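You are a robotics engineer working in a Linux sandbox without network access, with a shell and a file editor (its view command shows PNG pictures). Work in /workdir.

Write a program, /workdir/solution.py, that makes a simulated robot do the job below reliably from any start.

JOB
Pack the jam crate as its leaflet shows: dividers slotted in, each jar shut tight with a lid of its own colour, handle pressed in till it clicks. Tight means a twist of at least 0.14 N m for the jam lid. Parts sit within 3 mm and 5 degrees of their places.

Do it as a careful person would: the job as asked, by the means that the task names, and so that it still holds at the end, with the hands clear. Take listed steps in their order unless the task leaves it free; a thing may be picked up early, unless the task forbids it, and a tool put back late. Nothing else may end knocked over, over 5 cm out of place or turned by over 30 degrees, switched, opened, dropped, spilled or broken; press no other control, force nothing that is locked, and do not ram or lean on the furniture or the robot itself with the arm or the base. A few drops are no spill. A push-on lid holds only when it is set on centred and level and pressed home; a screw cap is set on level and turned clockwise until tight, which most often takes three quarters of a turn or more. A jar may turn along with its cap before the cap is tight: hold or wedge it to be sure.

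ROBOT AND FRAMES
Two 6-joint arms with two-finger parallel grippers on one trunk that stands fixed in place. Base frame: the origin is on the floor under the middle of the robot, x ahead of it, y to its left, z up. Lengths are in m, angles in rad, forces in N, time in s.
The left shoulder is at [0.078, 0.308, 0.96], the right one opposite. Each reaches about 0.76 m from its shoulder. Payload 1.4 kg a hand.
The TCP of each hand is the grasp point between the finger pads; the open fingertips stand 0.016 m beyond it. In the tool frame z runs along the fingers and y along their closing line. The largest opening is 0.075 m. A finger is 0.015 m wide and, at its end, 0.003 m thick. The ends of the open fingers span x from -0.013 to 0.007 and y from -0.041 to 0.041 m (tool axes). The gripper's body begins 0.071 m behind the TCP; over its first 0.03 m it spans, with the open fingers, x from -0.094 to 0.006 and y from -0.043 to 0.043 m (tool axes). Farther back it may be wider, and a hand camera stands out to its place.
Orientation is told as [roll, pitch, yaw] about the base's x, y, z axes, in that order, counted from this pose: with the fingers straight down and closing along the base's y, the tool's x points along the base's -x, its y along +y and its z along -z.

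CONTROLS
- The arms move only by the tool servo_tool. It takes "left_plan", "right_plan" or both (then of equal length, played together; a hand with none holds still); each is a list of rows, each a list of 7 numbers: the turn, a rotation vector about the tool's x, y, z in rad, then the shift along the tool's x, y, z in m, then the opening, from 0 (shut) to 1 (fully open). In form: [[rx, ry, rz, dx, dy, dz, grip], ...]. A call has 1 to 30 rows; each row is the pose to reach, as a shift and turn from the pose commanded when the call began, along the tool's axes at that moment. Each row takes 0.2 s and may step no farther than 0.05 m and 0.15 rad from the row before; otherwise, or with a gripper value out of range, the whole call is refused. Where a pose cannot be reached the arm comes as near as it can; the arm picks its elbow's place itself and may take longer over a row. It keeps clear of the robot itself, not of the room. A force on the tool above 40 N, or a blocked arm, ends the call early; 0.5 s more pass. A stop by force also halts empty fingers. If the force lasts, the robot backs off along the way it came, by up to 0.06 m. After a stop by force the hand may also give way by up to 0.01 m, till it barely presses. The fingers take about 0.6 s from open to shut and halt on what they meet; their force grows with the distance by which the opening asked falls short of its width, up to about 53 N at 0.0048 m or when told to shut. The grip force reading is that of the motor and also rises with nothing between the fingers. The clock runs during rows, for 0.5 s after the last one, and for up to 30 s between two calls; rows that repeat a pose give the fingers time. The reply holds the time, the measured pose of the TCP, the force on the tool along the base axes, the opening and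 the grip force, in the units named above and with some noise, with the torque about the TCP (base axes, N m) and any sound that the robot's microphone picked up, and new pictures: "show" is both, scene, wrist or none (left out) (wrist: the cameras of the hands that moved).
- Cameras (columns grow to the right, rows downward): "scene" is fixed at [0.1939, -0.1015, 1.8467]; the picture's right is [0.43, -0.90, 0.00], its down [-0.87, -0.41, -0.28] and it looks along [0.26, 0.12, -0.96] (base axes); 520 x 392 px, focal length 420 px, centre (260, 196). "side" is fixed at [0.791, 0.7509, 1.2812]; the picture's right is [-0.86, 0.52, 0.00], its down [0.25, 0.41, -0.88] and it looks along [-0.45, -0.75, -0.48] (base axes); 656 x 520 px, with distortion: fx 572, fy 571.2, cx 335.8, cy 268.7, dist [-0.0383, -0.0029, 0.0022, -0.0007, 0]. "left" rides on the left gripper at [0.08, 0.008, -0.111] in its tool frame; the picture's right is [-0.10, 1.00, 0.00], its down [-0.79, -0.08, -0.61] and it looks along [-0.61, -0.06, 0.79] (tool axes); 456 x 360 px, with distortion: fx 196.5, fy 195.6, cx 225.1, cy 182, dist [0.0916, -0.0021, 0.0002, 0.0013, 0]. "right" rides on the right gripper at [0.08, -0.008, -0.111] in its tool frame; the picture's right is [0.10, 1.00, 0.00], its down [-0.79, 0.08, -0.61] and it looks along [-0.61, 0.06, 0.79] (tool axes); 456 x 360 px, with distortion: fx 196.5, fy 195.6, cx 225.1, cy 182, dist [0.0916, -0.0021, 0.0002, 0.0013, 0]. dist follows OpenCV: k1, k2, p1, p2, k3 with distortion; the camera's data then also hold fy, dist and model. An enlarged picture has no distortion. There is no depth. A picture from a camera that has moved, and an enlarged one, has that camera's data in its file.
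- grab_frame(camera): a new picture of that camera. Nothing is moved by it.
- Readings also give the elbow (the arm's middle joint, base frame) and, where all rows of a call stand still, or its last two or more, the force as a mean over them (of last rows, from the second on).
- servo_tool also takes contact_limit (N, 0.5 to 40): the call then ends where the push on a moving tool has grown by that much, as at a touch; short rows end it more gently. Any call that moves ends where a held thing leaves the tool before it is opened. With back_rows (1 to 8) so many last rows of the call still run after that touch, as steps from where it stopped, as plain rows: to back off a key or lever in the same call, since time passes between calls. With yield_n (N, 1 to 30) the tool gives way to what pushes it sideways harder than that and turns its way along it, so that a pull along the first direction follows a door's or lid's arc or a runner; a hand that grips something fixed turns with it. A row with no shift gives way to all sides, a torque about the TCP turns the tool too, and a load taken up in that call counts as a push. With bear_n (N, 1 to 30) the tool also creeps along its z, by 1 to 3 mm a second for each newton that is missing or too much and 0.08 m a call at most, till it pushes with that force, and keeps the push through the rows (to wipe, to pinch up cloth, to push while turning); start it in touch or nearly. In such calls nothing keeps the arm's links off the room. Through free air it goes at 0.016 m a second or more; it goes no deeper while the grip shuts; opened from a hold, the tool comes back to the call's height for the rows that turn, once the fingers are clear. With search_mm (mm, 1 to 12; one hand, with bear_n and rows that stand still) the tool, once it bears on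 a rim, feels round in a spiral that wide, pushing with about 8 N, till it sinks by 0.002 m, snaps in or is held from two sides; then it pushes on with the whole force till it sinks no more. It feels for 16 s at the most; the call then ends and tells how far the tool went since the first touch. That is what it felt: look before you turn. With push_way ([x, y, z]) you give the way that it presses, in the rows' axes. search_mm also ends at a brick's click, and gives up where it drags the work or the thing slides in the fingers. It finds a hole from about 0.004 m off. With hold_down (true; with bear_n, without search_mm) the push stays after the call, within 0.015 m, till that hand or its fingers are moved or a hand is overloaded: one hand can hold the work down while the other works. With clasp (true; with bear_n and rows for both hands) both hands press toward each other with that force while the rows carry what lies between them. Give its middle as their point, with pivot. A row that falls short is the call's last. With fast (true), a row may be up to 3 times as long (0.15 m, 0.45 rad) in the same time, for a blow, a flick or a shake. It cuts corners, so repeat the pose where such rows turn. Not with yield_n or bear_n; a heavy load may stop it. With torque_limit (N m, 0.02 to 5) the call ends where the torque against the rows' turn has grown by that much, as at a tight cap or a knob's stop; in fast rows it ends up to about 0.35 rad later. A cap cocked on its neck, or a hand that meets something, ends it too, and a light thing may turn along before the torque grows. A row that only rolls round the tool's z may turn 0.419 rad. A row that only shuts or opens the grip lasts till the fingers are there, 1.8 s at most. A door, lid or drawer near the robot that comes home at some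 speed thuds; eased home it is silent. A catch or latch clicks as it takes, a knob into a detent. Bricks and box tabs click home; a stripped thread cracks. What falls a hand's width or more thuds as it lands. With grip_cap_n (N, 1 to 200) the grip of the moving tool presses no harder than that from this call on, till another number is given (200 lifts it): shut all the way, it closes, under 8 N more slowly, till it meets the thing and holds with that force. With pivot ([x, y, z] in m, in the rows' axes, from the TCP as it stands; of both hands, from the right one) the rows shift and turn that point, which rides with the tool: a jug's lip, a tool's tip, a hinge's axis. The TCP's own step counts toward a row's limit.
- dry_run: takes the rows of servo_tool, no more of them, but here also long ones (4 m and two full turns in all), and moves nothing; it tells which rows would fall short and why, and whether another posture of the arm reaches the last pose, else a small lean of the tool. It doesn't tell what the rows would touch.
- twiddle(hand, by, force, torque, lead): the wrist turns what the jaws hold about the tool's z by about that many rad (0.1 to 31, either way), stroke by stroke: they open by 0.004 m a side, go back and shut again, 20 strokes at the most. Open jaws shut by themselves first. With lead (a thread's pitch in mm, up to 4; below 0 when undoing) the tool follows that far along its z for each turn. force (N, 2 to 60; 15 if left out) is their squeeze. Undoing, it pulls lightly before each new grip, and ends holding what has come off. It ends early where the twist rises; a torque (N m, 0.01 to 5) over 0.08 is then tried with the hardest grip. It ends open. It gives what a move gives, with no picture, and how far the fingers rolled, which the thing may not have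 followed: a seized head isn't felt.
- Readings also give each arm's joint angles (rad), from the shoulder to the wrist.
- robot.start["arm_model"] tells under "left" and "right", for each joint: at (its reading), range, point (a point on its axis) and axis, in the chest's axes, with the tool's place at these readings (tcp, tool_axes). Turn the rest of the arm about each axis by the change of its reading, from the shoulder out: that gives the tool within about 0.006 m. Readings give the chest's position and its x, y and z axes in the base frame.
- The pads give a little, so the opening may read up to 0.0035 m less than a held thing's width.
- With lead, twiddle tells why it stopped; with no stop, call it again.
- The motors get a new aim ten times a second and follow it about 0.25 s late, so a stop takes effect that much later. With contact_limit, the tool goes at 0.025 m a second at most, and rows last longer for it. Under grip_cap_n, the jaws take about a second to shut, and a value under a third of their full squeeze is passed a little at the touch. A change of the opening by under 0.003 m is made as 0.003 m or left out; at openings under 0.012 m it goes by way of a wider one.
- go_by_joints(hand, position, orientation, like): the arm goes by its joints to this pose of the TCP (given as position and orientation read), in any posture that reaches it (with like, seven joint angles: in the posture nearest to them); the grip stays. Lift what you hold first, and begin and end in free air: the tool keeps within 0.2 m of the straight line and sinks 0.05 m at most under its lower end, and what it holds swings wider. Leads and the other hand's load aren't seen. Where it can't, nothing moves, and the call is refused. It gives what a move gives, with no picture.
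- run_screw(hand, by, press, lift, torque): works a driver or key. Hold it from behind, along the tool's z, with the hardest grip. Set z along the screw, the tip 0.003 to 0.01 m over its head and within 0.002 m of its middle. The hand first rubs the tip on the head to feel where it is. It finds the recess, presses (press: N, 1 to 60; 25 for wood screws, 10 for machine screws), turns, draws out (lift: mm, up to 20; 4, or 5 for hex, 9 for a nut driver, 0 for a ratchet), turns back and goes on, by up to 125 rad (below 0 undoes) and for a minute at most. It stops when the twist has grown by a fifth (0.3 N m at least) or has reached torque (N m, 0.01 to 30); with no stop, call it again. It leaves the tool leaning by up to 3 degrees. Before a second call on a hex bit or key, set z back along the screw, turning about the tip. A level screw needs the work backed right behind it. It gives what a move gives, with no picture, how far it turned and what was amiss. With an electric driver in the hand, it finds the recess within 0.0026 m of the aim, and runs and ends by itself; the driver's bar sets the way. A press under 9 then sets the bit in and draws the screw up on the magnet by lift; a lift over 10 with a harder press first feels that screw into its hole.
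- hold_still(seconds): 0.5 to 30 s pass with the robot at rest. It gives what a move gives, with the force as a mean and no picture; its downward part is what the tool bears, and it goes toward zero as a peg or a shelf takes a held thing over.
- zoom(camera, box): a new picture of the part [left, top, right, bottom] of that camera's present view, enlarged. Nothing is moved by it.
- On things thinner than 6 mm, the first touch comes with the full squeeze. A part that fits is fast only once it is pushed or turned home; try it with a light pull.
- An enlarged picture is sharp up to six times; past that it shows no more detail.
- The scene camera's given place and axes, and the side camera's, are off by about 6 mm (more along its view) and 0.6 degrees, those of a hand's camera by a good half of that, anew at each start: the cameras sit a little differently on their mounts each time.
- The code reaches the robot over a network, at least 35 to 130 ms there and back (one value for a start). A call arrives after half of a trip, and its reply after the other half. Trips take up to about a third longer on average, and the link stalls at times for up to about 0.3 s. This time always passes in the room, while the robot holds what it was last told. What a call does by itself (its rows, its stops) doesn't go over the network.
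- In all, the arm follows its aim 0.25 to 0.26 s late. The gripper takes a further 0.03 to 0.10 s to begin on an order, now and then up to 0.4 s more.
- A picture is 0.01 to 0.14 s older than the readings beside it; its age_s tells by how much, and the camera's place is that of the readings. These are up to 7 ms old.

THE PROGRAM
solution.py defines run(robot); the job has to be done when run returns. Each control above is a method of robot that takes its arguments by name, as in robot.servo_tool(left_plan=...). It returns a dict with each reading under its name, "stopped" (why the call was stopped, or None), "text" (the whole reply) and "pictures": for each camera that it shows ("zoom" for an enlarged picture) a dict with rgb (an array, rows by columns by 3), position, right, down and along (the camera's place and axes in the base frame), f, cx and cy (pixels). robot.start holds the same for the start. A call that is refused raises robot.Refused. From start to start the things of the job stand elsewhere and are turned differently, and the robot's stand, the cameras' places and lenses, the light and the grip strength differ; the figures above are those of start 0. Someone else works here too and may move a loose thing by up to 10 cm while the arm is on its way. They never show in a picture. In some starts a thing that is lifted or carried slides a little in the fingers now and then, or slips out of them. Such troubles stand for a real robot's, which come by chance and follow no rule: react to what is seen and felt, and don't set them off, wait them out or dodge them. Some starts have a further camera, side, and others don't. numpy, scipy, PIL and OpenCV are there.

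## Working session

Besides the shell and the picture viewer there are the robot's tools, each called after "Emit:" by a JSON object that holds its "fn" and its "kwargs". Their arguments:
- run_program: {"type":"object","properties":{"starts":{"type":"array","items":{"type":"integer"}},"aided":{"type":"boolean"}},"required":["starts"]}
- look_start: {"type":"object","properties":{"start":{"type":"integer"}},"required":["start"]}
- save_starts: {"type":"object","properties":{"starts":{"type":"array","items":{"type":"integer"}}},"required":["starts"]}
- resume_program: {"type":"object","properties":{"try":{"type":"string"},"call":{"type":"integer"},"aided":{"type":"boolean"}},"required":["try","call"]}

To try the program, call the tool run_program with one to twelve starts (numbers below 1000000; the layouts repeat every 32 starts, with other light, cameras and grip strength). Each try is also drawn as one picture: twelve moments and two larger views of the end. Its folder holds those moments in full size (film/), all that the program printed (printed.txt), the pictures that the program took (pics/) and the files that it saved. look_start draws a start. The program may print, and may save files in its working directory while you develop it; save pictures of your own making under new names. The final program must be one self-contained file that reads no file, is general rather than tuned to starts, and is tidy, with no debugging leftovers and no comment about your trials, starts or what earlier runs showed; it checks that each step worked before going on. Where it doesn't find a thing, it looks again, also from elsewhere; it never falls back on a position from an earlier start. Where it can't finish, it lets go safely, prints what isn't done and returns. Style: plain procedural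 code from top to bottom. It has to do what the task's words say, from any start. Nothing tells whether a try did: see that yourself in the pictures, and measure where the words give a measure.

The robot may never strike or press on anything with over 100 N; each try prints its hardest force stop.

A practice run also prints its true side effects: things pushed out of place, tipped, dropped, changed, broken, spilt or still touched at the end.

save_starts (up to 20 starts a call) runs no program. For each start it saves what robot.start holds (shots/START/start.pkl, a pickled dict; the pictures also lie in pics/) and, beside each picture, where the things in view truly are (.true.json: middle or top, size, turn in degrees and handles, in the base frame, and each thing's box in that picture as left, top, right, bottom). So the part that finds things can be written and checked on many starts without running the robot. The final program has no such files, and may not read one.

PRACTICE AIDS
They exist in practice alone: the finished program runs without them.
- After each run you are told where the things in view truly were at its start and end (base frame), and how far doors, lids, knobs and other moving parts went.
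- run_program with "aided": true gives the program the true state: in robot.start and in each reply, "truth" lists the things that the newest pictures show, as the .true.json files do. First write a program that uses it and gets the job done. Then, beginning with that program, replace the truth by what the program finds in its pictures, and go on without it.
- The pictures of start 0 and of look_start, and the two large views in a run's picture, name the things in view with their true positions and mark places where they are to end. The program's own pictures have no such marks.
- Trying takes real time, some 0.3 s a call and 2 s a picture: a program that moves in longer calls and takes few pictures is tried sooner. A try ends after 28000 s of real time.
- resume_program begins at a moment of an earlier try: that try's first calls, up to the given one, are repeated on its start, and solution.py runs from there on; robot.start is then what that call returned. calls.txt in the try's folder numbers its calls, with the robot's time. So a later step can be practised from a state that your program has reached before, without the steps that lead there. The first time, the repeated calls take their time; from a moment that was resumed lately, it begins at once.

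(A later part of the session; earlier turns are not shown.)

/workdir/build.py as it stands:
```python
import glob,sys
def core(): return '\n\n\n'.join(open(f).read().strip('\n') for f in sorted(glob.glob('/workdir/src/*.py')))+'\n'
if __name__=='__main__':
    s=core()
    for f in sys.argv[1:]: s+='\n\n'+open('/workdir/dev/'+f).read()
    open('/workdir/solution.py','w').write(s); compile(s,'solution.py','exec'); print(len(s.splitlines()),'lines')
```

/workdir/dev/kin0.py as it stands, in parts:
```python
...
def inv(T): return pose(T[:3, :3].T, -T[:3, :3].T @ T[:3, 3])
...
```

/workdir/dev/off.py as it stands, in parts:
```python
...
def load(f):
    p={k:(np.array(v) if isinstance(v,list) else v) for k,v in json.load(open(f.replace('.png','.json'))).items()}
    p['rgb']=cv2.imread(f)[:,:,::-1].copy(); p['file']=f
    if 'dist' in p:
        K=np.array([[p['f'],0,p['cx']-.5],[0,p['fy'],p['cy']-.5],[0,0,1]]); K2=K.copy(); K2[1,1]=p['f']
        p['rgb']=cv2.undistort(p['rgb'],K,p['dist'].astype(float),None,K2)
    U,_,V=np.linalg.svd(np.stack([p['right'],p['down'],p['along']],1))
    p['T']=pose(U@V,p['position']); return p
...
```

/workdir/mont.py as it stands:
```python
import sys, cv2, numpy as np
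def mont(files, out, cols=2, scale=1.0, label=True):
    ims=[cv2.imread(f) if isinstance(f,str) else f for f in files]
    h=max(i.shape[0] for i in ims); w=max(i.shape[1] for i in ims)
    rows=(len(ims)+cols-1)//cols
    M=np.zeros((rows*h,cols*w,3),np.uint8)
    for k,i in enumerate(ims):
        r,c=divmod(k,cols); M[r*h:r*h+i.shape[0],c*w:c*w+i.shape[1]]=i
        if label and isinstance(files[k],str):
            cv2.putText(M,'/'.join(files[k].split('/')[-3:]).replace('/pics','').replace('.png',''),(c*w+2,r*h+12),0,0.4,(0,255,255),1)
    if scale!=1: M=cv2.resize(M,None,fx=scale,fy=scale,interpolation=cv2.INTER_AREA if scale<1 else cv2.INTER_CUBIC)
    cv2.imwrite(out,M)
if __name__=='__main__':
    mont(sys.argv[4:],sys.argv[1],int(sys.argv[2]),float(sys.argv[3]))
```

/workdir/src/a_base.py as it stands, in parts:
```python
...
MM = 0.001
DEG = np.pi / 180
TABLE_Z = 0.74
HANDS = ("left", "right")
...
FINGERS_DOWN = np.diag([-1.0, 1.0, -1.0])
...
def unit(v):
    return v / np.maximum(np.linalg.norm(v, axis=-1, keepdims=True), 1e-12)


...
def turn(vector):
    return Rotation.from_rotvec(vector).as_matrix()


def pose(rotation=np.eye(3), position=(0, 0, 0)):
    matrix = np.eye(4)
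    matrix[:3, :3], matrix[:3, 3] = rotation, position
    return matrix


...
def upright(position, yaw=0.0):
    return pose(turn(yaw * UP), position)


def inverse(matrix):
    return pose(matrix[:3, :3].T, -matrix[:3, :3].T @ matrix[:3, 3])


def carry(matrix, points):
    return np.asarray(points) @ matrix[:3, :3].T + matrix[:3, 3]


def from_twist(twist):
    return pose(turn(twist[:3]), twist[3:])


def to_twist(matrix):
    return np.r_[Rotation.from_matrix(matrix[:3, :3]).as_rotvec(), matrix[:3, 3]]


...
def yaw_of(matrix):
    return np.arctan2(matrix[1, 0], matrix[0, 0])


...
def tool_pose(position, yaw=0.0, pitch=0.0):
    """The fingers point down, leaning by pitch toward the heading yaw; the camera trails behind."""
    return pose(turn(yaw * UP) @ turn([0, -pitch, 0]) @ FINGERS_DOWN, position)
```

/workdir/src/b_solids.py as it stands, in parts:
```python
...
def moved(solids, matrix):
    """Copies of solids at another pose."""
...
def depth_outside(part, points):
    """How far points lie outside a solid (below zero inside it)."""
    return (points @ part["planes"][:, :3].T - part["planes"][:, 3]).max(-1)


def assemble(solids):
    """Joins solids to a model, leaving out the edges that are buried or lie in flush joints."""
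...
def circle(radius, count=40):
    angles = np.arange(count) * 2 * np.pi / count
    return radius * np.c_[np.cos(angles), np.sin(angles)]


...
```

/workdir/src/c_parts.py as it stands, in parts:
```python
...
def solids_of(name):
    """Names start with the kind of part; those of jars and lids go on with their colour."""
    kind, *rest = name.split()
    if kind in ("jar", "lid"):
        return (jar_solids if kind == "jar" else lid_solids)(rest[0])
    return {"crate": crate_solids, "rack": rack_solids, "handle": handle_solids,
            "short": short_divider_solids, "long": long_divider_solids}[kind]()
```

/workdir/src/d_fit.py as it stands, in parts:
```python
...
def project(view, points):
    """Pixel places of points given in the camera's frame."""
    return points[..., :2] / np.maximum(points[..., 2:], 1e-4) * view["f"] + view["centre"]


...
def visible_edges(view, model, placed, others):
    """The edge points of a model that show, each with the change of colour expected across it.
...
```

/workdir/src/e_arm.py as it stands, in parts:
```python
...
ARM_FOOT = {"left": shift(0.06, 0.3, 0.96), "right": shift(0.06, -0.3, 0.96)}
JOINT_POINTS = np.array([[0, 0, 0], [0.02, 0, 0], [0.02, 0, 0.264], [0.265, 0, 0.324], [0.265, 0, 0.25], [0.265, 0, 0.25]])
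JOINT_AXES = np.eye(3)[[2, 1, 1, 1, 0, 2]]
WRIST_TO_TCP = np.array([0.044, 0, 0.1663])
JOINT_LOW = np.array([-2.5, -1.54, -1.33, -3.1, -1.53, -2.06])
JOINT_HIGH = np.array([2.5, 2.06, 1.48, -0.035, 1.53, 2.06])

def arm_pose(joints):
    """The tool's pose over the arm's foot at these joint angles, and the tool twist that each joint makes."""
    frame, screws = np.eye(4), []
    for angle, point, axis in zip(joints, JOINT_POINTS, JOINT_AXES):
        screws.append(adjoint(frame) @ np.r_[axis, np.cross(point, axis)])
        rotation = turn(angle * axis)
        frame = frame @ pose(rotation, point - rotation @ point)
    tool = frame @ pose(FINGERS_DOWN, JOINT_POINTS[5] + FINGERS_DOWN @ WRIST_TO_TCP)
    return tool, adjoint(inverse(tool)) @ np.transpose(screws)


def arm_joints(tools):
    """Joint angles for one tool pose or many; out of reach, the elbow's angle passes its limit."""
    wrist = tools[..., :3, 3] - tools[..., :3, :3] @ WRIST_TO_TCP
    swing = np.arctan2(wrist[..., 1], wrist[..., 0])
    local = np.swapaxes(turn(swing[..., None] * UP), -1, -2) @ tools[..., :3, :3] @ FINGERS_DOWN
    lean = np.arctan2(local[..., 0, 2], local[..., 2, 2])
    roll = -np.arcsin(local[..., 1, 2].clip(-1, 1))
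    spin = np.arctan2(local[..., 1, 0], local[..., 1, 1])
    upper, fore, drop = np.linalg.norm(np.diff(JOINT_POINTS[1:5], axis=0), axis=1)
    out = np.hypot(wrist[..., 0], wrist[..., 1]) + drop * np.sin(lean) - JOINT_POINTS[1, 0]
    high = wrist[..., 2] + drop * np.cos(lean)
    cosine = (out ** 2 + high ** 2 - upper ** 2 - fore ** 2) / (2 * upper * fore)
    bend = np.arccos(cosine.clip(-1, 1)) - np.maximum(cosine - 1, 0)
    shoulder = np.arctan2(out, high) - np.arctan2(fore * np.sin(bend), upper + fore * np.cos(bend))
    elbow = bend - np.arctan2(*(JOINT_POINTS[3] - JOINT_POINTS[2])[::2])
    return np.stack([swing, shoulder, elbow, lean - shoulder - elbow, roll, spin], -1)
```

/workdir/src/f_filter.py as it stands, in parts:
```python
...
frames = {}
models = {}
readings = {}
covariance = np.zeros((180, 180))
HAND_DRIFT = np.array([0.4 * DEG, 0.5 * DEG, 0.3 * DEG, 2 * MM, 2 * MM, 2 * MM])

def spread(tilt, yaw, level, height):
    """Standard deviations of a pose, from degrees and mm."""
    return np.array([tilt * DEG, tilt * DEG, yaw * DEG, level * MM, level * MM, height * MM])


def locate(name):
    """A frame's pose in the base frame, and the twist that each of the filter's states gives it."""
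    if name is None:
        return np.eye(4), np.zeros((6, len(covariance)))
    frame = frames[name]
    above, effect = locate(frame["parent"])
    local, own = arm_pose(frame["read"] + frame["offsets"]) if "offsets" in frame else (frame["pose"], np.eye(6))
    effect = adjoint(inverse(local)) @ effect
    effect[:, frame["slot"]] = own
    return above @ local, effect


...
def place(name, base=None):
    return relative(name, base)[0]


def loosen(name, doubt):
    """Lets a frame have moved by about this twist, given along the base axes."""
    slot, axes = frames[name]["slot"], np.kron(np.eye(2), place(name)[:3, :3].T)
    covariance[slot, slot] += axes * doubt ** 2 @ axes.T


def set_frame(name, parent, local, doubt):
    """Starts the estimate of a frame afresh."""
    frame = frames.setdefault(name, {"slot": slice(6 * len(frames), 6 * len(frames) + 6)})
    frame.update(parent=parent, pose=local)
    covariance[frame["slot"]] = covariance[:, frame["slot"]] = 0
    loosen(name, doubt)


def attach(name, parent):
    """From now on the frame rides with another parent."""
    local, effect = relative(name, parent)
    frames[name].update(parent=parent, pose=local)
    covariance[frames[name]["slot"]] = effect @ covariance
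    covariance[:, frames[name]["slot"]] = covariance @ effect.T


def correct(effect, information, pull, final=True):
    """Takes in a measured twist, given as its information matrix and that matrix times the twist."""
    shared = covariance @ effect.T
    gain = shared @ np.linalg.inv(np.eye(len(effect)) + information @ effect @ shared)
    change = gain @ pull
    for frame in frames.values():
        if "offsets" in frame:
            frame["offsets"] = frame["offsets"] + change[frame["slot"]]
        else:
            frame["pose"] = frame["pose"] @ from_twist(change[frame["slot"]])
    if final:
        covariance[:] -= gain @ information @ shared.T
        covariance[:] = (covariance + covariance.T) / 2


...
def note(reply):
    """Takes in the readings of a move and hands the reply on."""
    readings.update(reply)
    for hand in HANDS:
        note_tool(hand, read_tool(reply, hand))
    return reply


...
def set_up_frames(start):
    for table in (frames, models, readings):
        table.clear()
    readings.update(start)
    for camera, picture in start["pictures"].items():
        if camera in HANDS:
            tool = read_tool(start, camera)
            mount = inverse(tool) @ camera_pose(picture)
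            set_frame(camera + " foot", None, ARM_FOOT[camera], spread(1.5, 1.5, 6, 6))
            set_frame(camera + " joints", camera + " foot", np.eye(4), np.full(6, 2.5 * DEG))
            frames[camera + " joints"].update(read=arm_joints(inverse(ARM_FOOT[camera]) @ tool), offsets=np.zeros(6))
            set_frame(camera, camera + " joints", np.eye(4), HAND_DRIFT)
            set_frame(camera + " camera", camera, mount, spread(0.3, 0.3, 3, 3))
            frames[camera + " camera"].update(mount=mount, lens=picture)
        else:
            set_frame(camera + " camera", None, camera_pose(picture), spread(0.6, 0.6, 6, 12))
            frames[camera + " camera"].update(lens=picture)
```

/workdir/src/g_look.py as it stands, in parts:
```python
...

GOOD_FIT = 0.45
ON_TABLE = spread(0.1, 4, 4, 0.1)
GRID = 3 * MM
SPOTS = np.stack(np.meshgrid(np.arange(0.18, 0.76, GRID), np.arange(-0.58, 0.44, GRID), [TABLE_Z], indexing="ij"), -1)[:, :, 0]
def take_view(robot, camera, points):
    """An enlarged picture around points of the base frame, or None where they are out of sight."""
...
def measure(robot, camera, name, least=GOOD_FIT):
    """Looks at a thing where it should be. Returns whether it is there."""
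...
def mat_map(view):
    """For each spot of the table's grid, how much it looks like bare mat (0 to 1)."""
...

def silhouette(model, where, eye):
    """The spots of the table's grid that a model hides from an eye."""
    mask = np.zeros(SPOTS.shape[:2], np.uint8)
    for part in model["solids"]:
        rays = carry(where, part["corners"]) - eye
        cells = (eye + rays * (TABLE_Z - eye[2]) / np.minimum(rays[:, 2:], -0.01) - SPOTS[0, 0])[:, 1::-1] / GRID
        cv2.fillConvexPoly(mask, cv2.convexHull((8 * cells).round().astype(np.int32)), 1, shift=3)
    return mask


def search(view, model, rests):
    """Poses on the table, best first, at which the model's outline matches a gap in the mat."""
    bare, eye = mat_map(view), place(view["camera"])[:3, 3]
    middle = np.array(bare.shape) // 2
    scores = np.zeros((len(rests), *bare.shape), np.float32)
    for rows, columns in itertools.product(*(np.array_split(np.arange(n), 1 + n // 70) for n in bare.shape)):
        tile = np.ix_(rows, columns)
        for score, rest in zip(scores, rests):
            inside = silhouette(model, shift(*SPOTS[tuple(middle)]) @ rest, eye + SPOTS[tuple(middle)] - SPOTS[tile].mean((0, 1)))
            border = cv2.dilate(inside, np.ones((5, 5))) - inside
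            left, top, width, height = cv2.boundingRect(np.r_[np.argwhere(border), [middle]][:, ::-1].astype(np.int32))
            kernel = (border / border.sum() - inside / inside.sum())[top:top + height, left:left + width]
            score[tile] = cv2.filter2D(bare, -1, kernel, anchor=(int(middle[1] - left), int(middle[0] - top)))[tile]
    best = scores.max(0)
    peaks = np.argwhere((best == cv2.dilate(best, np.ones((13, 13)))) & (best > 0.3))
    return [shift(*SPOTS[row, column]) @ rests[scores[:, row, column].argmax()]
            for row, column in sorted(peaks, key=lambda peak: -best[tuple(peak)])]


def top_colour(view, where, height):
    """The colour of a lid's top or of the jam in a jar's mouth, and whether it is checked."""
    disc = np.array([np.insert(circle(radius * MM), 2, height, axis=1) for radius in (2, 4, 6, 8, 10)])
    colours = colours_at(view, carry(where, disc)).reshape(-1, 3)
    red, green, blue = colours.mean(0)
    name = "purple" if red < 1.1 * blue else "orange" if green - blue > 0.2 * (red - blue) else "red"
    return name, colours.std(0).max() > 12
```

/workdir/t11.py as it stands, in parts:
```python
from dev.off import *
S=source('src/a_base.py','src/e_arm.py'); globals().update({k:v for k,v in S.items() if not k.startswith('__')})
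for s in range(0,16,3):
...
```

View /workdir/v/a.png

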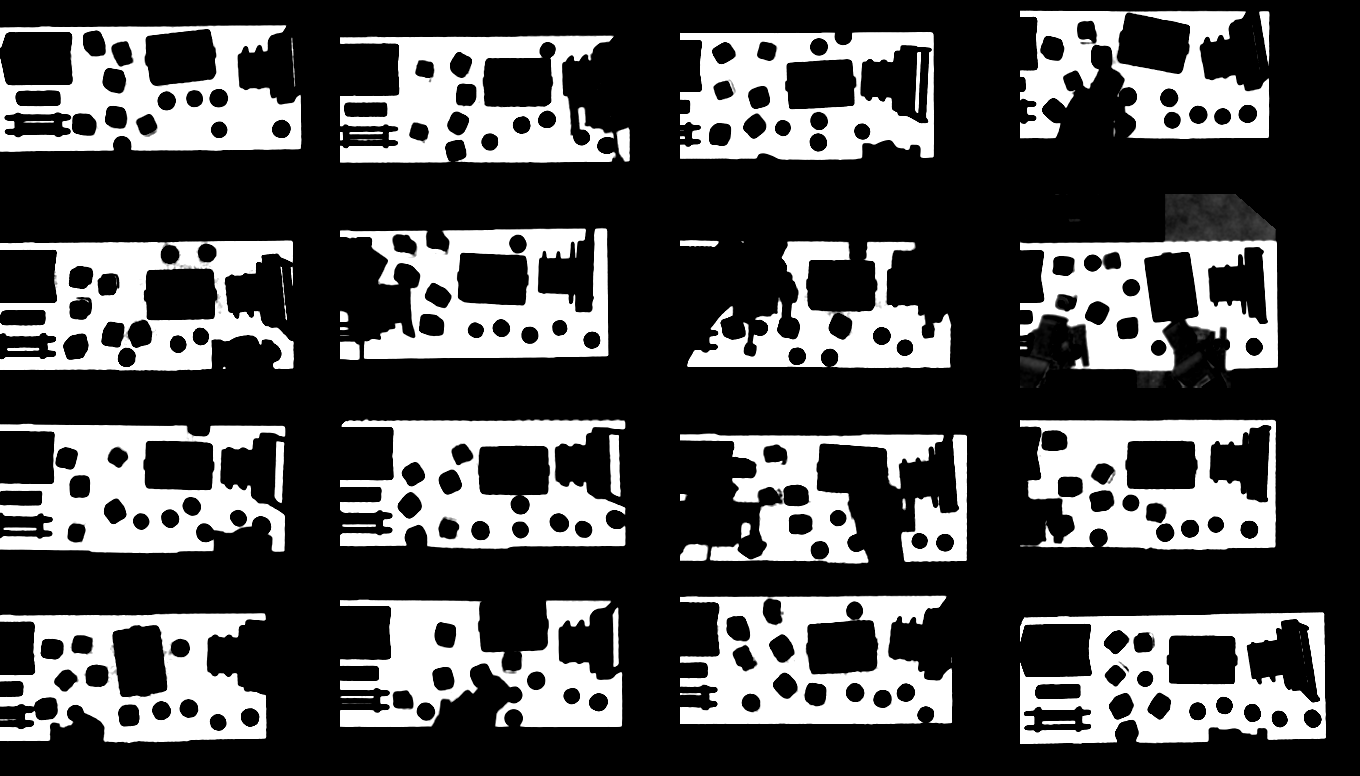

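```bash
cd /workdir; python3 - <<'E'
s=open('src/a_base.py').read()
s=s.replace('''    matrix = np.eye(4)
    matrix[:3, :3], matrix[:3, 3] = rotation, position
    return matrix
''','''    matrix = np.zeros(rotation.shape[:-2] + (4, 4))
    matrix[..., :3, :3], matrix[..., :3, 3], matrix[..., 3, 3] = rotation, position, 1
    return matrix
''')
s=s.replace('''    return np.asarray(points) @ matrix[:3, :3].T + matrix[:3, 3]
''','''    """Points moved by a pose, or by each of many poses."""
    return points @ np.swapaxes(matrix[..., :3, :3], -1, -2) + (matrix[:3, 3] if matrix.ndim == 2 else matrix[:, None, :3, 3])
''')
s=s.replace("return np.r_[Rotation.from_matrix(matrix[:3, :3]).as_rotvec(), matrix[:3, 3]]","return np.concatenate([Rotation.from_matrix(matrix[..., :3, :3]).as_rotvec(), matrix[..., :3, 3]], -1)")
s=s.replace("return pose(turn(twist[:3]), twist[3:])","return pose(turn(twist[..., :3]), twist[..., 3:])")
open('src/a_base.py','w').write(s)
s=open('src/e_arm.py').read()
a=s.index('def arm_pose'); b=s.index('def arm_joints')
s=s[:a]+'''def arm_pose(joints):
    """The tool's pose over the arm's foot, for one set of joint angles or many."""
    frame = np.eye(4)
    for angle, point, axis in zip(joints.T, JOINT_POINTS, JOINT_AXES):
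        rotation = turn(np.multiply.outer(angle, axis))
        frame = frame @ pose(rotation, point - rotation @ point)
    return frame @ pose(FINGERS_DOWN, JOINT_POINTS[5] + FINGERS_DOWN @ WRIST_TO_TCP)


def arm_jacobian(joints):
    """The tool's pose, and the twist that each joint gives it."""
    tools = arm_pose(joints + 1e-5 * np.eye(7, 6, -1))
    return tools[0], to_twist(inverse(tools[0]) @ tools[1:]).T / 1e-5


'''+s[b:]
open('src/e_arm.py','w').write(s)
s=open('src/f_filter.py').read()
s=s.replace('local, own = arm_pose(frame["read"]','local, own = arm_jacobian(frame["read"]')
s=s.replace('''def correct(''','''def lay_down(name, parent, local, doubt):
    """A frame comes to rest on a level support: only the errors of its level place and its yaw carry over."""
    attach(name, parent)
    frames[name]["pose"] = local
    slot, axes = frames[name]["slot"], np.kron(np.eye(2), place(name)[:3, :3].T)
    level = axes * (0, 0, 1, 1, 1, 0) @ axes.T
    covariance[slot] = level @ covariance[slot]
    covariance[:, slot] = covariance[:, slot] @ level.T
    loosen(name, doubt)


def correct(''')
s=s.replace("readings = {}\n","readings = {}\nnotes = {}\n").replace("for table in (frames, models, readings):","for table in (frames, models, readings, notes):")
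s=s.replace("    readings.update(start)\n","    readings.update(start)\n    notes.update({hand + \" opening\": start[hand + \"_grip_width\"] for hand in HANDS}, racked=list(RACK_PLACES), slotted={})\n")
open('src/f_filter.py','w').write(s)
s=open('src/g_look.py').read()
s=s.replace("anchor=(int(middle[1] - left), int(middle[0] - top)))[tile]\n    best = scores.max(0)","anchor=(int(middle[1] - left), int(middle[0] - top)),\n                                       borderType=cv2.BORDER_CONSTANT)[tile]\n    best = scores.max(0) * on_mat(SPOTS, -5 * MM)")
s=s.replace('''def silhouette(''','''def on_mat(points, margin):
    low, high = notes["mat"]
    return ((points[..., :2] > low + margin) & (points[..., :2] < high - margin)).all(-1)


def silhouette(''')
s+='''

def build_model(name):
    """The rack's model includes the parts that still stand in it, the crate's the dividers that are home."""
    inside = {"rack": {part: RACK_PLACES[part] for part in notes["racked"]}, "crate": notes["slotted"]}.get(name, {})
    return assemble(solids_of(name) + [piece for part, where in inside.items() for piece in moved(solids_of(part), where)])


def rests_of(kind):
    """The poses in which a kind of part is looked for."""
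    yaws = {"crate": range(0, 180, 5), "rack": range(-40, 41, 5), "jar": range(0, 90, 15), "lid": [0]}[kind]
    return [upright((0, 0, 0), yaw * DEG) for yaw in yaws]


def occupied(point):
    """Whether a point lies within the ground plan of a thing that is known."""
    for name, model in models.items():
        local = carry(inverse(place(name)), point)[:2]
        if (local > model["corners"].min(0)[:2]).all() and (local < model["corners"].max(0)[:2]).all():
            return True
    return False


def identify(robot, camera, where, names):
    """Takes a close look at a likely pose, and enters the one of these like things that it shows."""
    kind = names[0].split()[0]
    corners = carry(where, build_model(names[0])["corners"])
    view = take_view(robot, camera, np.r_[corners + 10 * MM, corners - 10 * MM])
    if view is not None and kind in ("jar", "lid"):
        colour, checked = top_colour(view, where, LID_HEIGHT if kind == "lid" else 62 * MM)
        names = [name for name in names if colour in name and checked == (kind == "lid")]
    if view is None or not names:
        return
    name = names[0]
    models[name] = build_model(name)
    set_frame(name, view["camera"], inverse(place(view["camera"])) @ where, np.zeros(6))
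    lay_down(name, None, where, spread(0.1, {"jar": 15, "lid": 0}.get(kind, 4), 5, 0.1))
    if fit_view(view, name, SURE_FIT) < SURE_FIT:
        del models[name]


def find_in_view(robot, camera, names):
    """Looks over as much of the table as a camera sees for those of the things that are not known."""
    view = take_view(robot, camera, SPOTS[::20, ::20].reshape(-1, 3))
    if camera == "scene":
        bare = mat_map(view) > 0.5
        rows, columns = (np.flatnonzero(bare.mean(axis) > 0.08)[[0, -1]] for axis in (1, 0))
        notes.update(bare=bare, mat=SPOTS[rows, columns, :2])
    for kind in dict.fromkeys(name.split()[0] for name in names):
        wanted = [name for name in names if name.split()[0] == kind and name not in models]
        spots = (where for where in search(view, build_model(wanted[0]), rests_of(kind)) if not occupied(where[:3, 3])) if wanted else ()
        for where in itertools.islice(spots, len(wanted) + 6):
            identify(robot, camera, where, [name for name in wanted if name not in models])
            if all(name in models for name in wanted):
                break
'''
s=s.replace("GOOD_FIT = 0.45\nON_TABLE = spread(0.1, 4, 4, 0.1)\n","GOOD_FIT, SURE_FIT = 0.4, 0.45\n")
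open('src/g_look.py','w').write(s)
E
cat > src/h_move.py <<'E'
# ---------------------------------------------------------------- moving

FULL_OPENING = 75 * MM
PARKED = {"left": np.array([0.9, 0.1, 0.2, -0.4, 0.0, -0.2]), "right": np.array([-1.05, 0.15, 0.15, -0.4, 0.0, 0.15])}
JOINT_MARGIN = np.array([0.1, 0.1, 0.42, 0.04, 0.1, 0.12])
FINGER_STATIONS = np.array([(16, 3.1, -7.3), (12, 3.8, -10), (8, 4.4, -13), (4, 5.1, -15), (0, 5.7, -18), (-6, 6.7, -22),
                            (-12, 7.7, -26), (-22, 12, -35), (-32, 16, -44), (-44, 21, -68), (-55, 25.4, -94)])
HAND_BALLS = np.array([(x, y, z, radius) for x in (-76, -44, -12) for y, z, radius in
                       ((-28, -76, 18), (0, -76, 18), (28, -76, 18), (-35, -105, 22), (35, -105, 22))]
                      + [(-44, 0, -125, 40), (-44, 0, -166, 45), (-44, 0, -215, 45),
                         (20, 0, -120, 14), (50, 0, -120, 14), (85, 0, -118, 24)]) * MM


def joints_for(hand, tools):
    """The joint readings at which a hand truly takes these poses."""
    over_foot = inverse(frames[hand + " foot"]["pose"]) @ tools @ inverse(frames[hand]["pose"])
    return arm_joints(over_foot) - frames[hand + " joints"]["offsets"]


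def tools_at(hand, joints):
    return frames[hand + " foot"]["pose"] @ arm_pose(joints + frames[hand + " joints"]["offsets"]) @ frames[hand]["pose"]


def slack(hand, tools):
    """By how many rad the tightest joint keeps its margin at these poses; below zero they are out of reach."""
    joints = joints_for(hand, tools)
    room = [np.minimum(angles - JOINT_LOW, JOINT_HIGH - angles) for angles in (joints, joints + frames[hand + " joints"]["offsets"])]
    return (np.minimum(room[0], room[1] + (0, 0, 0, 1, 0, 1)) - JOINT_MARGIN).min(-1)


def held_by(hand):
    return [name for name in models if frames[name]["parent"] == hand]


def hand_balls(opening, load=None):
    """Balls (x, y, z, radius) that make up a hand, with the points of what it carries."""
    fingers = [(x, side * (opening / MM / 2 + y), z, 0) for z, thick, back in FINGER_STATIONS for side in (1, -1)
               for x, y in ((5.5, 0), (5.5, thick), (back / 2, (thick + 3) / 2), (back, 3), (back, 0))]
    carried = np.zeros((0, 3)) if load is None else load[::1 + len(load) // 150]
    return np.r_[np.array(fingers) * MM, HAND_BALLS, np.insert(carried, 3, 0, axis=1)]


def present_balls(hand):
    loads = [carry(place(name, hand), models[name]["point"]) for name in held_by(hand)]
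    return hand_balls(readings[hand + "_grip_width"], np.concatenate(loads) if loads else None)


def clearance(hand, tools, balls, skip=()):
    """For each tool pose, the gap (30 mm at most) to the things, the leaflets behind the mat and the other hand."""
    points, radii = carry(tools, balls[:, :3]), np.broadcast_to(balls[:, 3], (len(tools), len(balls)))
    behind = notes["mat"][1, 0] + 0.25 * (points[..., 2] - TABLE_Z) - points[..., 0] if "mat" in notes else np.inf
    gaps = np.minimum(behind - radii, 30 * MM)
    for name in set(models) - {*skip, *held_by(hand)}:
        local, corners = carry(inverse(place(name)), points), models[name]["corners"]
        near = np.maximum(corners.min(0) - local, local - corners.max(0)).max(-1) - radii < gaps
        for part in models[name]["solids"] if near.any() else ():
            gaps[near] = np.minimum(gaps[near], depth_outside(part, local[near]) - radii[near])
    other = HANDS[hand == "left"]
    for *centre, radius in np.r_[HAND_BALLS, [(-0.005, 0, -0.01, 0.045), (-0.04, 0, -0.04, 0.055)]]:
        apart = np.linalg.norm(points - carry(place(other), np.array(centre)), axis=-1)
        gaps = np.minimum(gaps, apart - radii - radius - 15 * MM)
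    return gaps.min(1)


def play(robot, hand, path, **options):
    """Steers through joint readings, row by row, from where the arm stands. Returns why it stopped, if it did."""
    start, tools = arm_pose(frames[hand + " joints"]["read"]), arm_pose(np.array(path))
    for first in range(0, len(tools), 30):
        steps = to_twist(inverse(start) @ tools[first:first + 30])
        rows = np.insert(steps, 6, min(1.0, notes[hand + " opening"] / FULL_OPENING), axis=1)
        stopped = note(robot.servo_tool(**{hand + "_plan": rows.tolist()}, **options))["stopped"]
        if stopped:
            return stopped
        start = start @ from_twist(steps[-1])
    return None


def stand(robot, hand, rows=1, **options):
    return play(robot, hand, [frames[hand + " joints"]["read"]] * rows, **options)


def set_opening(robot, hand, opening, **options):
    """Moves the fingers and returns how far apart they end."""
    notes[hand + " opening"] = opening
    stand(robot, hand, **options)
    return readings[hand + "_grip_width"]


def line(start, goal, step):
    """Poses from start (left out) to goal, no more than a row apart."""
    twist = to_twist(inverse(start) @ goal)
    count = 1 + int(max(np.linalg.norm(twist[3:]) / step, np.linalg.norm(twist[:3]) / 0.1))
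    return start @ from_twist(np.linspace(0, 1, count + 1)[1:, None] * twist)


def glide(robot, hand, goal, step=15 * MM, **options):
    """Moves the tool straight to a pose."""
    return play(robot, hand, joints_for(hand, line(place(hand), goal, step)), **options)


def misfit(hand, goal, points):
    """The largest level and upright distances of points on the tool from where a tool pose would have them."""
    error = carry(goal, points) - carry(place(hand), points)
    return np.linalg.norm(error[:, :2], axis=1).max(), np.abs(error[:, 2]).max()


def settle(robot, hand, goal, points, level=0.7 * MM, height=2.5 * MM, tries=10):
    """Nudges the sticking joints till points on the tool are where the pose goal() would have them."""
    for attempt in range(tries):
        off, high = misfit(hand, goal(), points)
        if off < level * (1 + attempt / tries) and high < height:
            return True
        now = place(hand)
        glide(robot, hand, now @ from_twist(to_twist(inverse(now) @ goal()) * (1.0 if attempt == 0 else 0.7)))
    return False


def raised(joints, angle):
    """The arm lifted at the shoulder, the wrist keeping the tool's lean as far as it can."""
    return np.minimum(joints + angle * np.array([0, -1, 0, 1, 0, 0]), np.maximum(joints, JOINT_HIGH - JOINT_MARGIN))


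def route(hand, goal):
    """The lowest clear way to these joint readings: up, across and down again."""
    start, balls = frames[hand + " joints"]["read"], present_balls(hand)
    wanted = min(14 * MM, clearance(hand, tools_at(hand, np.array([start, goal])), balls).min() - MM)
    heights = tools_at(hand, np.array([start, goal]))[:, 2, 3]
    for top in heights.min() + np.arange(0, 0.32, 0.02):
        ups = [raised(joints, min(0.9, max(0.0, top - height) / 0.42)) for joints, height in zip((start, goal), heights)]
        legs = [np.linspace(a, b, 2 + int(np.abs(b - a).max() / 0.02)) for a, b in zip((start, *ups), (*ups, goal))]
        path = np.concatenate(legs)
        across = carry(tools_at(hand, legs[1]), balls[:, :3])
        short = np.linalg.norm(across[0] - across[-1], axis=1).max() < 40 * MM
        if (short or (across[..., 2] - balls[:, 3]).min() > TABLE_Z + 50 * MM) and \
                clearance(hand, tools_at(hand, path), balls).min() >= wanted:
            return path
    return None


def travel(robot, hand, goal):
    """Takes the arm to these joint readings along a clear way. Returns whether it got there."""
    path = route(hand, goal)
    if path is None:
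        return False
    tools = arm_pose(path)
    steps = to_twist(np.linalg.inv(tools[:-1]) @ tools[1:])
    pace = 22 * MM if held_by(hand) else 35 * MM
    gone = np.r_[0, np.cumsum(np.maximum(np.linalg.norm(steps[:, 3:], axis=1) / pace, np.linalg.norm(steps[:, :3], axis=1) / 0.125))]
    count = 3 + int(gone[-1])
    marks = np.interp(np.arange(1, count + 2), [0, 2, count - 2, count] if count > 4 else [0, count],
                      [0, 1, gone[-1] - 1, gone[-1]] if count > 4 else [0, gone[-1]])
    return play(robot, hand, np.transpose([np.interp(marks, gone, angles) for angles in path.T])) is None


def park(robot, hand):
    if np.abs(frames[hand + " joints"]["read"] - PARKED[hand]).max() > 0.1:
        travel(robot, hand, PARKED[hand])
E
cat > dev/trace.py <<'E'
import pickle, os, time, sys, json
LOG = open('trace.txt', 'w'); NCALL = [0]; FITS = []
np.set_printoptions(precision=1, suppress=True, linewidth=200)
def say(*a):
    print('[%d %.0fs]' % (NCALL[0], readings.get('t', 0)), *a, file=LOG, flush=True)
def tw(T):
    t = to_twist(T); return np.r_[t[:3] / DEG, t[3:] / MM]
class Traced:
    def __init__(s, robot):
        s.robot = robot; s.start = robot.start; s.Refused = robot.Refused
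    def __getattr__(s, name):
        f = getattr(s.robot, name)
        def g(**k):
            r = f(**k); NCALL[0] += 1
            opts = {a: b for a, b in k.items() if not a.endswith('plan')}
            if r.get('truth'): notes['truth'] = {**notes.get('truth', {}), NCALL[0]: r['truth']}
            extra = [l for l in r['text'].splitlines() if not l.startswith(('left', 'right', 'chest', 't:'))] if name != 'zoom' and name != 'grab_frame' else []
            if name != 'zoom' and (opts or extra or r.get('stopped')):
                h = k.get('hand') or ('left' if 'left_plan' in k else 'right')
                say('   call', name, opts, 'F', r.get(h + '_wrist_force'), 'M', r.get(h + '_wrist_torque'), 'w', r.get(h + '_grip_width'), str(r.get('stopped'))[:75], [e[:200] for e in extra if not r.get('stopped') or r['stopped'][:30] not in e])
            return r
        return g
_fit_view, _fit_model = fit_view, fit_model
LAST = {}
def fit_model(view, model, placed, cov, others):
    out = _fit_model(view, model, placed, cov, others)
    LAST.setdefault('first', (placed, cov)); LAST.update(placed=placed @ from_twist(out[0]), others=others, model=model, info=out[1])
    return out
def fit_view(view, name, least=GOOD_FIT):
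    LAST.clear(); q = _fit_view(view, name, least)
    i, cue, w = visible_edges(view, LAST['model'], LAST['placed'], LAST['others'])
    im = cv2.resize(view['image'][:, :, ::-1].clip(0, 255).astype(np.uint8), None, fx=1.5, fy=1.5, interpolation=cv2.INTER_CUBIC)
    for u, c in zip(project(view, carry(LAST['placed'], LAST['model']['point'][i])), cue.any(1)):
        cv2.circle(im, (int(((u[0] + .5) * 1.5 - .5) * 16), int(((u[1] + .5) * 1.5 - .5) * 16)), 14, (0, 255, 0) if c else (255, 0, 255), -1, cv2.LINE_AA, 4)
    cv2.putText(im, '%d %s %.2f' % (NCALL[0], name, q), (4, 18), 0, .6, (0, 255, 255), 2)
    cv2.imwrite('fit%04d.jpg' % NCALL[0], im)
    d = inverse(LAST['first'][0]) @ LAST['placed']
    say('fit', view['camera'][:5], name, 'q %.2f' % q, 'n', len(i), 'moved', tw(d), '' if q >= least else 'REJECTED')
    FITS.append(dict(n=NCALL[0], name=name, camera=view['camera'], q=q, placed=LAST['placed'], info=LAST['info'], first=LAST['first'], f=view['f'], centre=view['centre'],
                     read={h: frames[h + ' joints']['read'] for h in HANDS}, width={h: readings[h + '_grip_width'] for h in HANDS}, parent=frames[name]['parent'],
                     others={o: place(o, view['camera']) for o in [*models, *HANDS] if o != name}, racked=list(notes['racked']), slotted=dict(notes['slotted'])))
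    return q
def checkpoint():
    pickle.dump((frames, list(models), {k: v for k, v in notes.items()}, covariance, NCALL[0]), open('state%04d.pkl' % NCALL[0], 'wb')); say('checkpoint'); pickle.dump(FITS, open('fits.pkl', 'wb'))
def restore(robot, path):
    f, m, n, c, k = pickle.load(open(path, 'rb')); frames.update(f); notes.update(n); covariance[:] = c; NCALL[0] = k
    for name in m: models[name] = build_model(name)
    if 'left_position' in robot.start: note(robot.start)
def snap(robot, camera, points, tag):
    p = take_view(robot, camera, np.array(points))
    if p is not None: cv2.imwrite('snap%04d_%s.jpg' % (NCALL[0], tag), p['image'][:, :, ::-1].clip(0, 255).astype(np.uint8))
E
cat > dev/e6.py <<'E'
JARS=[f"jar {c} {k}" for c in JAMS for k in (1,2)]; LIDS=[f"lid {c} {k}" for c in JAMS for k in (1,2)]
def run(robot):
    robot = Traced(robot); set_up_frames(robot.start)
    for h in HANDS: park(robot,h)
    t=time.process_time()
    find_in_view(robot,'scene',['crate','rack',*JARS,*LIDS])
    print(len(models),notes['mat']*1000,time.process_time()-t)
    for h in HANDS:
        c=place('crate')[:3,3]; v=c-ARM_FOOT[h][:3,3]; yaw=np.arctan2(v[1],v[0])
        for k,(dy,pitch) in enumerate(((0,0.0),(.8,.0),(-.8,.0),(0,.3))):
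            T=next(T for p in np.arange(pitch,.9,.05) for T in [tool_pose(c+[0,0,.15]-.05*unit(v),yaw+dy,p)] if slack(h,T)>0 or p>.84)
            if slack(h,T)<0: continue
            ok=travel(robot,h,joints_for(h,T)); say('travel',ok,tw(inverse(T)@place(h)))
            if k==0:
                measure(robot,h,h); set_opening(robot,h,.03); measure(robot,h,h); set_opening(robot,h,.075)
            measure(robot,h,'crate')
            say(frames[h+' joints']['offsets']/DEG,tw(frames[h]['pose']),tw(inverse(ARM_FOOT[h])@frames[h+' foot']['pose']))
        park(robot,h)
    for n in models: say(n,place(n)[:3,3]*1000,round(yaw_of(place(n))/DEG,1))
    checkpoint()
E
python3 build.py trace.py e6.py
```

```text
1006 lines
```

Emit:
{"fn": "run_program", "kwargs": {"starts": [4,0]}}

```text
start 4: the program ran to its end; ended at 63 s after 55 calls; force stops 0; side effects: none; picture: runs/009_start4/film.png
truly, at the start (base frame, m): jam crate middle [0.461, -0.09, 0.76], turned -89.0 degrees; short divider middle [0.454, -0.245, 0.763], turned 5.0 degrees; short divider middle [0.458, -0.285, 0.763], turned 5.0 degrees; long divider middle [0.461, -0.325, 0.763], turned 5.0 degrees; strawberry jam jar middle [0.347, 0.103, 0.773], turned -99.0 degrees; strawberry jam jar middle [0.512, 0.195, 0.773], turned 84.0 degrees; apricot jam jar middle [0.348, 0.024, 0.773], turned 19.0 degrees; apricot jam jar middle [0.312, 0.21, 0.773], turned -170.0 degrees; damson jam jar middle [0.491, 0.115, 0.773], turned -86.0 degrees; damson jam jar middle [0.423, 0.197, 0.773], turned -3.0 degrees; jam lid middle [0.273, 0.067, 0.747], turned 46.0 degrees; jam lid middle [0.285, -0.356, 0.747], turned -107.0 degrees; jam lid middle [0.577, -0.17, 0.747], turned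 99.0 degrees; jam lid middle [0.573, -0.061, 0.747], turned 150.0 degrees; jam lid middle [0.334, -0.149, 0.747], turned 115.0 degrees; jam lid middle [0.312, -0.083, 0.747], turned -179.0 degrees
truly, at the end (base frame, m): jam crate middle [0.461, -0.09, 0.76], turned -89.0 degrees; short divider middle [0.454, -0.245, 0.763], turned 5.0 degrees; short divider middle [0.458, -0.285, 0.763], turned 5.0 degrees; long divider middle [0.461, -0.325, 0.763], turned 5.0 degrees; strawberry jam jar middle [0.347, 0.103, 0.773], turned -99.0 degrees; strawberry jam jar middle [0.512, 0.195, 0.773], turned 84.0 degrees; apricot jam jar middle [0.348, 0.024, 0.773], turned 19.0 degrees; apricot jam jar middle [0.312, 0.21, 0.773], turned -170.0 degrees; damson jam jar middle [0.491, 0.115, 0.773], turned -86.0 degrees; damson jam jar middle [0.423, 0.197, 0.773], turned -3.0 degrees; jam lid middle [0.273, 0.067, 0.747], turned 46.0 degrees; jam lid middle [0.285, -0.356, 0.747], turned -107.0 degrees; jam lid middle [0.577, -0.17, 0.747], turned 99.0 degrees; jam lid middle [0.573, -0.061, 0.747], turned 150.0 degrees; jam lid middle [0.334, -0.149, 0.747], turned 115.0 degrees; jam lid middle [0.312, -0.083, 0.747], turned -179.0 degrees
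9 [[ 231. -442.]
 [ 618.  437.]] 5.63467156

start 0: the program ran to its end; ended at 52 s after 51 calls; force stops 0; side effects: none; picture: runs/009_start0/film.png
truly, at the start (base frame, m): jam crate middle [0.604, -0.107, 0.76], turned -84.0 degrees; short divider middle [0.571, -0.301, 0.763], turned 3.0 degrees; short divider middle [0.573, -0.34, 0.763], turned 3.0 degrees; long divider middle [0.575, -0.38, 0.763], turned 3.0 degrees; strawberry jam jar middle [0.427, 0.083, 0.773], turned -98.0 degrees; strawberry jam jar middle [0.647, 0.148, 0.773], turned 8.0 degrees; apricot jam jar middle [0.536, 0.089, 0.773], turned -10.0 degrees; apricot jam jar middle [0.405, 0.178, 0.773], turned 179.0 degrees; damson jam jar middle [0.616, 0.064, 0.773], turned -76.0 degrees; damson jam jar middle [0.402, -0.008, 0.773], turned 26.0 degrees; jam lid middle [0.478, -0.064, 0.747], turned -73.0 degrees; jam lid middle [0.393, -0.408, 0.747], turned -166.0 degrees; jam lid middle [0.346, 0.069, 0.747], turned -41.0 degrees; jam lid middle [0.487, -0.221, 0.747], turned 148.0 degrees; jam lid middle [0.392, -0.221, 0.747], turned -11.0 degrees; jam lid middle [0.485, -0.148, 0.747], turned -23.0 degrees
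truly, at the end (base frame, m): jam crate middle [0.604, -0.107, 0.76], turned -84.0 degrees; short divider middle [0.571, -0.301, 0.763], turned 3.0 degrees; short divider middle [0.573, -0.34, 0.763], turned 3.0 degrees; long divider middle [0.575, -0.38, 0.763], turned 3.0 degrees; strawberry jam jar middle [0.427, 0.083, 0.773], turned -98.0 degrees; strawberry jam jar middle [0.647, 0.148, 0.773], turned 8.0 degrees; apricot jam jar middle [0.536, 0.089, 0.773], turned -10.0 degrees; apricot jam jar middle [0.405, 0.178, 0.773], turned 179.0 degrees; damson jam jar middle [0.616, 0.064, 0.773], turned -76.0 degrees; damson jam jar middle [0.402, -0.008, 0.773], turned 26.0 degrees; jam lid middle [0.478, -0.064, 0.747], turned -73.0 degrees; jam lid middle [0.393, -0.408, 0.747], turned -166.0 degrees; jam lid middle [0.346, 0.069, 0.747], turned -41.0 degrees; jam lid middle [0.487, -0.221, 0.747], turned 148.0 degrees; jam lid middle [0.392, -0.221, 0.747], turned -11.0 degrees; jam lid middle [0.485, -0.148, 0.747], turned -23.0 degrees
9 [[ 309. -466.]
 [ 681.  437.]] 5.711534479
```

```bash
cd /workdir; cat runs/009_start4/trace.txt; grep -c . runs/009_start0/trace.txt; grep -E "REJ|travel" runs/009_start0/trace.txt
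```

```text
[4 8s] fit scene crate q 0.72 n 469 moved [ 0.5  0.4  1.  16.  -9.7 19. ] 
[5 8s] fit scene rack q 0.74 n 836 moved [-0.3 -0.3  0.6 -3.9 -4.8  0.2] 
[6 8s] fit scene jar purple 1 q 0.65 n 220 moved [ 0.1 -0.   4.4 -4.   0.8 -0.7] 
[7 8s] fit scene jar purple 2 q 0.65 n 217 moved [ 0.1 -0.2 -2.5 -0.4 -1.5 -1.5] 
[18 8s] fit scene lid purple 1 q 0.51 n 84 moved [-0.5  1.  -0.  -2.1 -1.6 -1.7] 
[19 8s] fit scene lid purple 2 q 0.51 n 84 moved [-0.7  1.1 -0.  -0.7 -1.6 -3.4] 
[20 8s] fit scene lid orange 1 q 0.11 n 84 moved [-0.1  0.  -0.   4.2  4.9  1.1] REJECTED
[21 8s] fit scene lid red 1 q 0.68 n 84 moved [-0.7  0.8  0.   5.   6.4  3.6] 
[22 8s] fit scene lid red 2 q 0.72 n 84 moved [-0.   1.2  0.   5.   6.   3.1] 
[23 8s] fit scene lid orange 1 q 0.14 n 84 moved [-0.3 -0.1  0.  -8.1 10.8  1. ] REJECTED
[24 8s] fit scene lid orange 1 q 0.74 n 84 moved [-0.7  0.7 -0.   3.4  6.2  8.5] 
[30 22s] travel True [-0.3 -0.3 -0.2 -2.4  4.3 -1.6]
[31 22s] fit left  left q 0.87 n 124 moved [-0.1 -0.1 -0.1  0.5  2.9 -0.8] 
[33 24s] fit left  left q 0.78 n 124 moved [-0.   0.  -0.3 -0.3 -0.   0.7] 
[35 25s] fit left  crate q 0.77 n 356 moved [ 1.5 -2.5  1.2 13.  16.1 -3.1] 
[35 25s] [ 0.3  0.2 -0.9 -2.1 -0.9 -1.2] [ 0.  -0.1  0.   0.   0.1  0.2] [-0.2  0.3  0.1  1.   0.6 -1.5]
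[36 28s] travel True [ 0.4  0.3  0.2  0.5  0.1 -0.5]
[37 28s] fit left  crate q 0.73 n 409 moved [-0.5 -0.  -0.1  0.6 -1.6  0.5] 
[37 28s] [ 0.5  0.2 -1.  -2.1 -1.3 -1.4] [-0.   0.1 -0.   0.4  0.  -0. ] [-0.   0.3  0.2  0.5  0.  -1.4]
[38 32s] travel True [-0.5  0.3 -0.3  0.3 -1.9 -0.4]
[39 32s] fit left  crate q 0.73 n 317 moved [ 0.1 -0.5  0.2  0.3 -0.8 -1. ] 
[39 32s] [ 0.6  0.2 -1.  -2.2 -1.5 -1.6] [-0.  -0.1  0.1  0.4 -0.7 -0.5] [-0.1  0.3  0.2  0.1  0.4 -1.7]
[40 35s] travel True [ 0.7  0.3  0.2 -0.2  2.4  0.7]
[41 35s] fit left  crate q 0.76 n 402 moved [-0.1  0.3 -0.2 -0.6  0.6  0.3] 
[41 35s] [ 0.6  0.2 -1.  -2.1 -1.5 -1.6] [-0.1  0.  -0.  -0.2 -0.1 -0.1] [-0.1  0.4  0.2  0.3  0.1 -1.5]
[43 45s] travel True [ 0.2 -0.9  0.1 -0.7 -1.1 -3.8]
[44 45s] fit right right q 0.83 n 124 moved [ 0.1 -0.3 -0.  -4.5 -0.1  1. ] 
[46 46s] fit right right q 0.66 n 124 moved [ 0.2 -0.2  0.  -0.1  0.   0.1] 
[48 48s] fit right crate q 0.78 n 432 moved [ 0.4 -0.1  0.1  0.6 16.8 -0.1] 
[48 48s] [-0.5  0.6 -1.1 -0.2 -0.2  0.5] [-0.   0.1 -0.  -0.5 -0.1 -0.2] [-0.1  0.2 -0.2  4.6  1.6  1.5]
[49 51s] travel True [-0.5  0.9  0.4  2.6 -0.6  3. ]
[50 51s] fit right crate q 0.76 n 413 moved [-0.1 -0.1 -0.   2.5 -1.5  0.7] 
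[50 51s] [-0.4  0.4 -0.5 -0.5 -0.   0.3] [-0.1  0.2 -0.   0.3  0.8  0.1] [-0.3 -0.1 -0.1  5.4  0.5  1.3]
[51 55s] travel True [-0.8  0.1 -0.8  3.   1.5  0.4]
[52 55s] fit right crate q 0.75 n 441 moved [-0.3  0.2 -0.3 -1.1 -0.5  0. ] 
[52 55s] [-0.4  0.5 -0.5 -0.4  0.   0.4] [-0.   0.2 -0.1  0.3  0.9  0.1] [-0.2 -0.2 -0.1  5.8  0.4  1.4]
[53 58s] travel True [-0.  -0.   0.6 -1.1 -2.1 -1.8]
[54 58s] fit right crate q 0.71 n 425 moved [-0.5 -0.2  0.2  0.5 -2.4  0.1] 
[54 58s] [-0.3  0.4 -0.1 -0.5 -0.3  0.2] [-0.1  0.4 -0.   0.6  0.9 -0.5] [ 0.  -0.1 -0.1  6.4  0.5  1.9]
[55 63s] crate [471.3 -90.6 740. ] 90.8
[55 63s] rack [ 473.1 -325.5  740. ] 5.3
[55 63s] jar purple 1 [499.7 114.6 740. ] 4.2
[55 63s] jar purple 2 [432.  196.5 740. ] -2.6
[55 63s] lid purple 1 [323.2 -84.4 740. ] -0.2
[55 63s] lid purple 2 [ 345.1 -150.4  740. ] -0.2
[55 63s] lid red 1 [ 298.  -357.2  740. ] -0.2
[55 63s] lid red 2 [283.5  65.7 740. ] -0.2
[55 63s] lid orange 1 [ 588.2 -170.   740. ] -0.2
[55 63s] checkpoint
45
[18 5s] fit scene lid purple 1 q 0.40 n 84 moved [-0.   0.3  0.  -0.7 -0.2  4.3] REJECTED
[19 5s] fit scene lid purple 1 q 0.43 n 84 moved [-0.2  0.4  0.  -3.6 -2.1  2.3] REJECTED
[20 5s] fit scene lid orange 1 q 0.22 n 84 moved [-0.1 -0.2 -0.   0.3 -6.4  0.4] REJECTED
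[22 5s] fit scene lid orange 1 q 0.11 n 84 moved [ 0.  -0.2 -0.   2.   6.4  0.3] REJECTED
[30 18s] travel True [-0.  -0.  -0.3 -0.6  3.7 -2.8]
[36 23s] travel True [-0.3  0.6 -0.2  4.  -1.8  3.1]
[39 34s] travel True [ 0.1 -0.5  0.2 -4.8 -5.6 -3.1]
[45 40s] travel True [-0.2  0.3  0.3  2.8  3.6  5.6]
[47 44s] travel True [-0.7 -0.1  0.2 -5.  -2.  -5.5]
[49 46s] travel True [ 0.8  0.2 -0.   2.4  2.7  0.4]
```

```bash
cd /workdir; python3 mont.py v/a.png 4 0.55 runs/009_start4/fit00{06,18,20,21}.jpg runs/009_start0/fit00{18,19,20}.jpg runs/009_start4/fit0048.jpg
```

```text
(no output)
```

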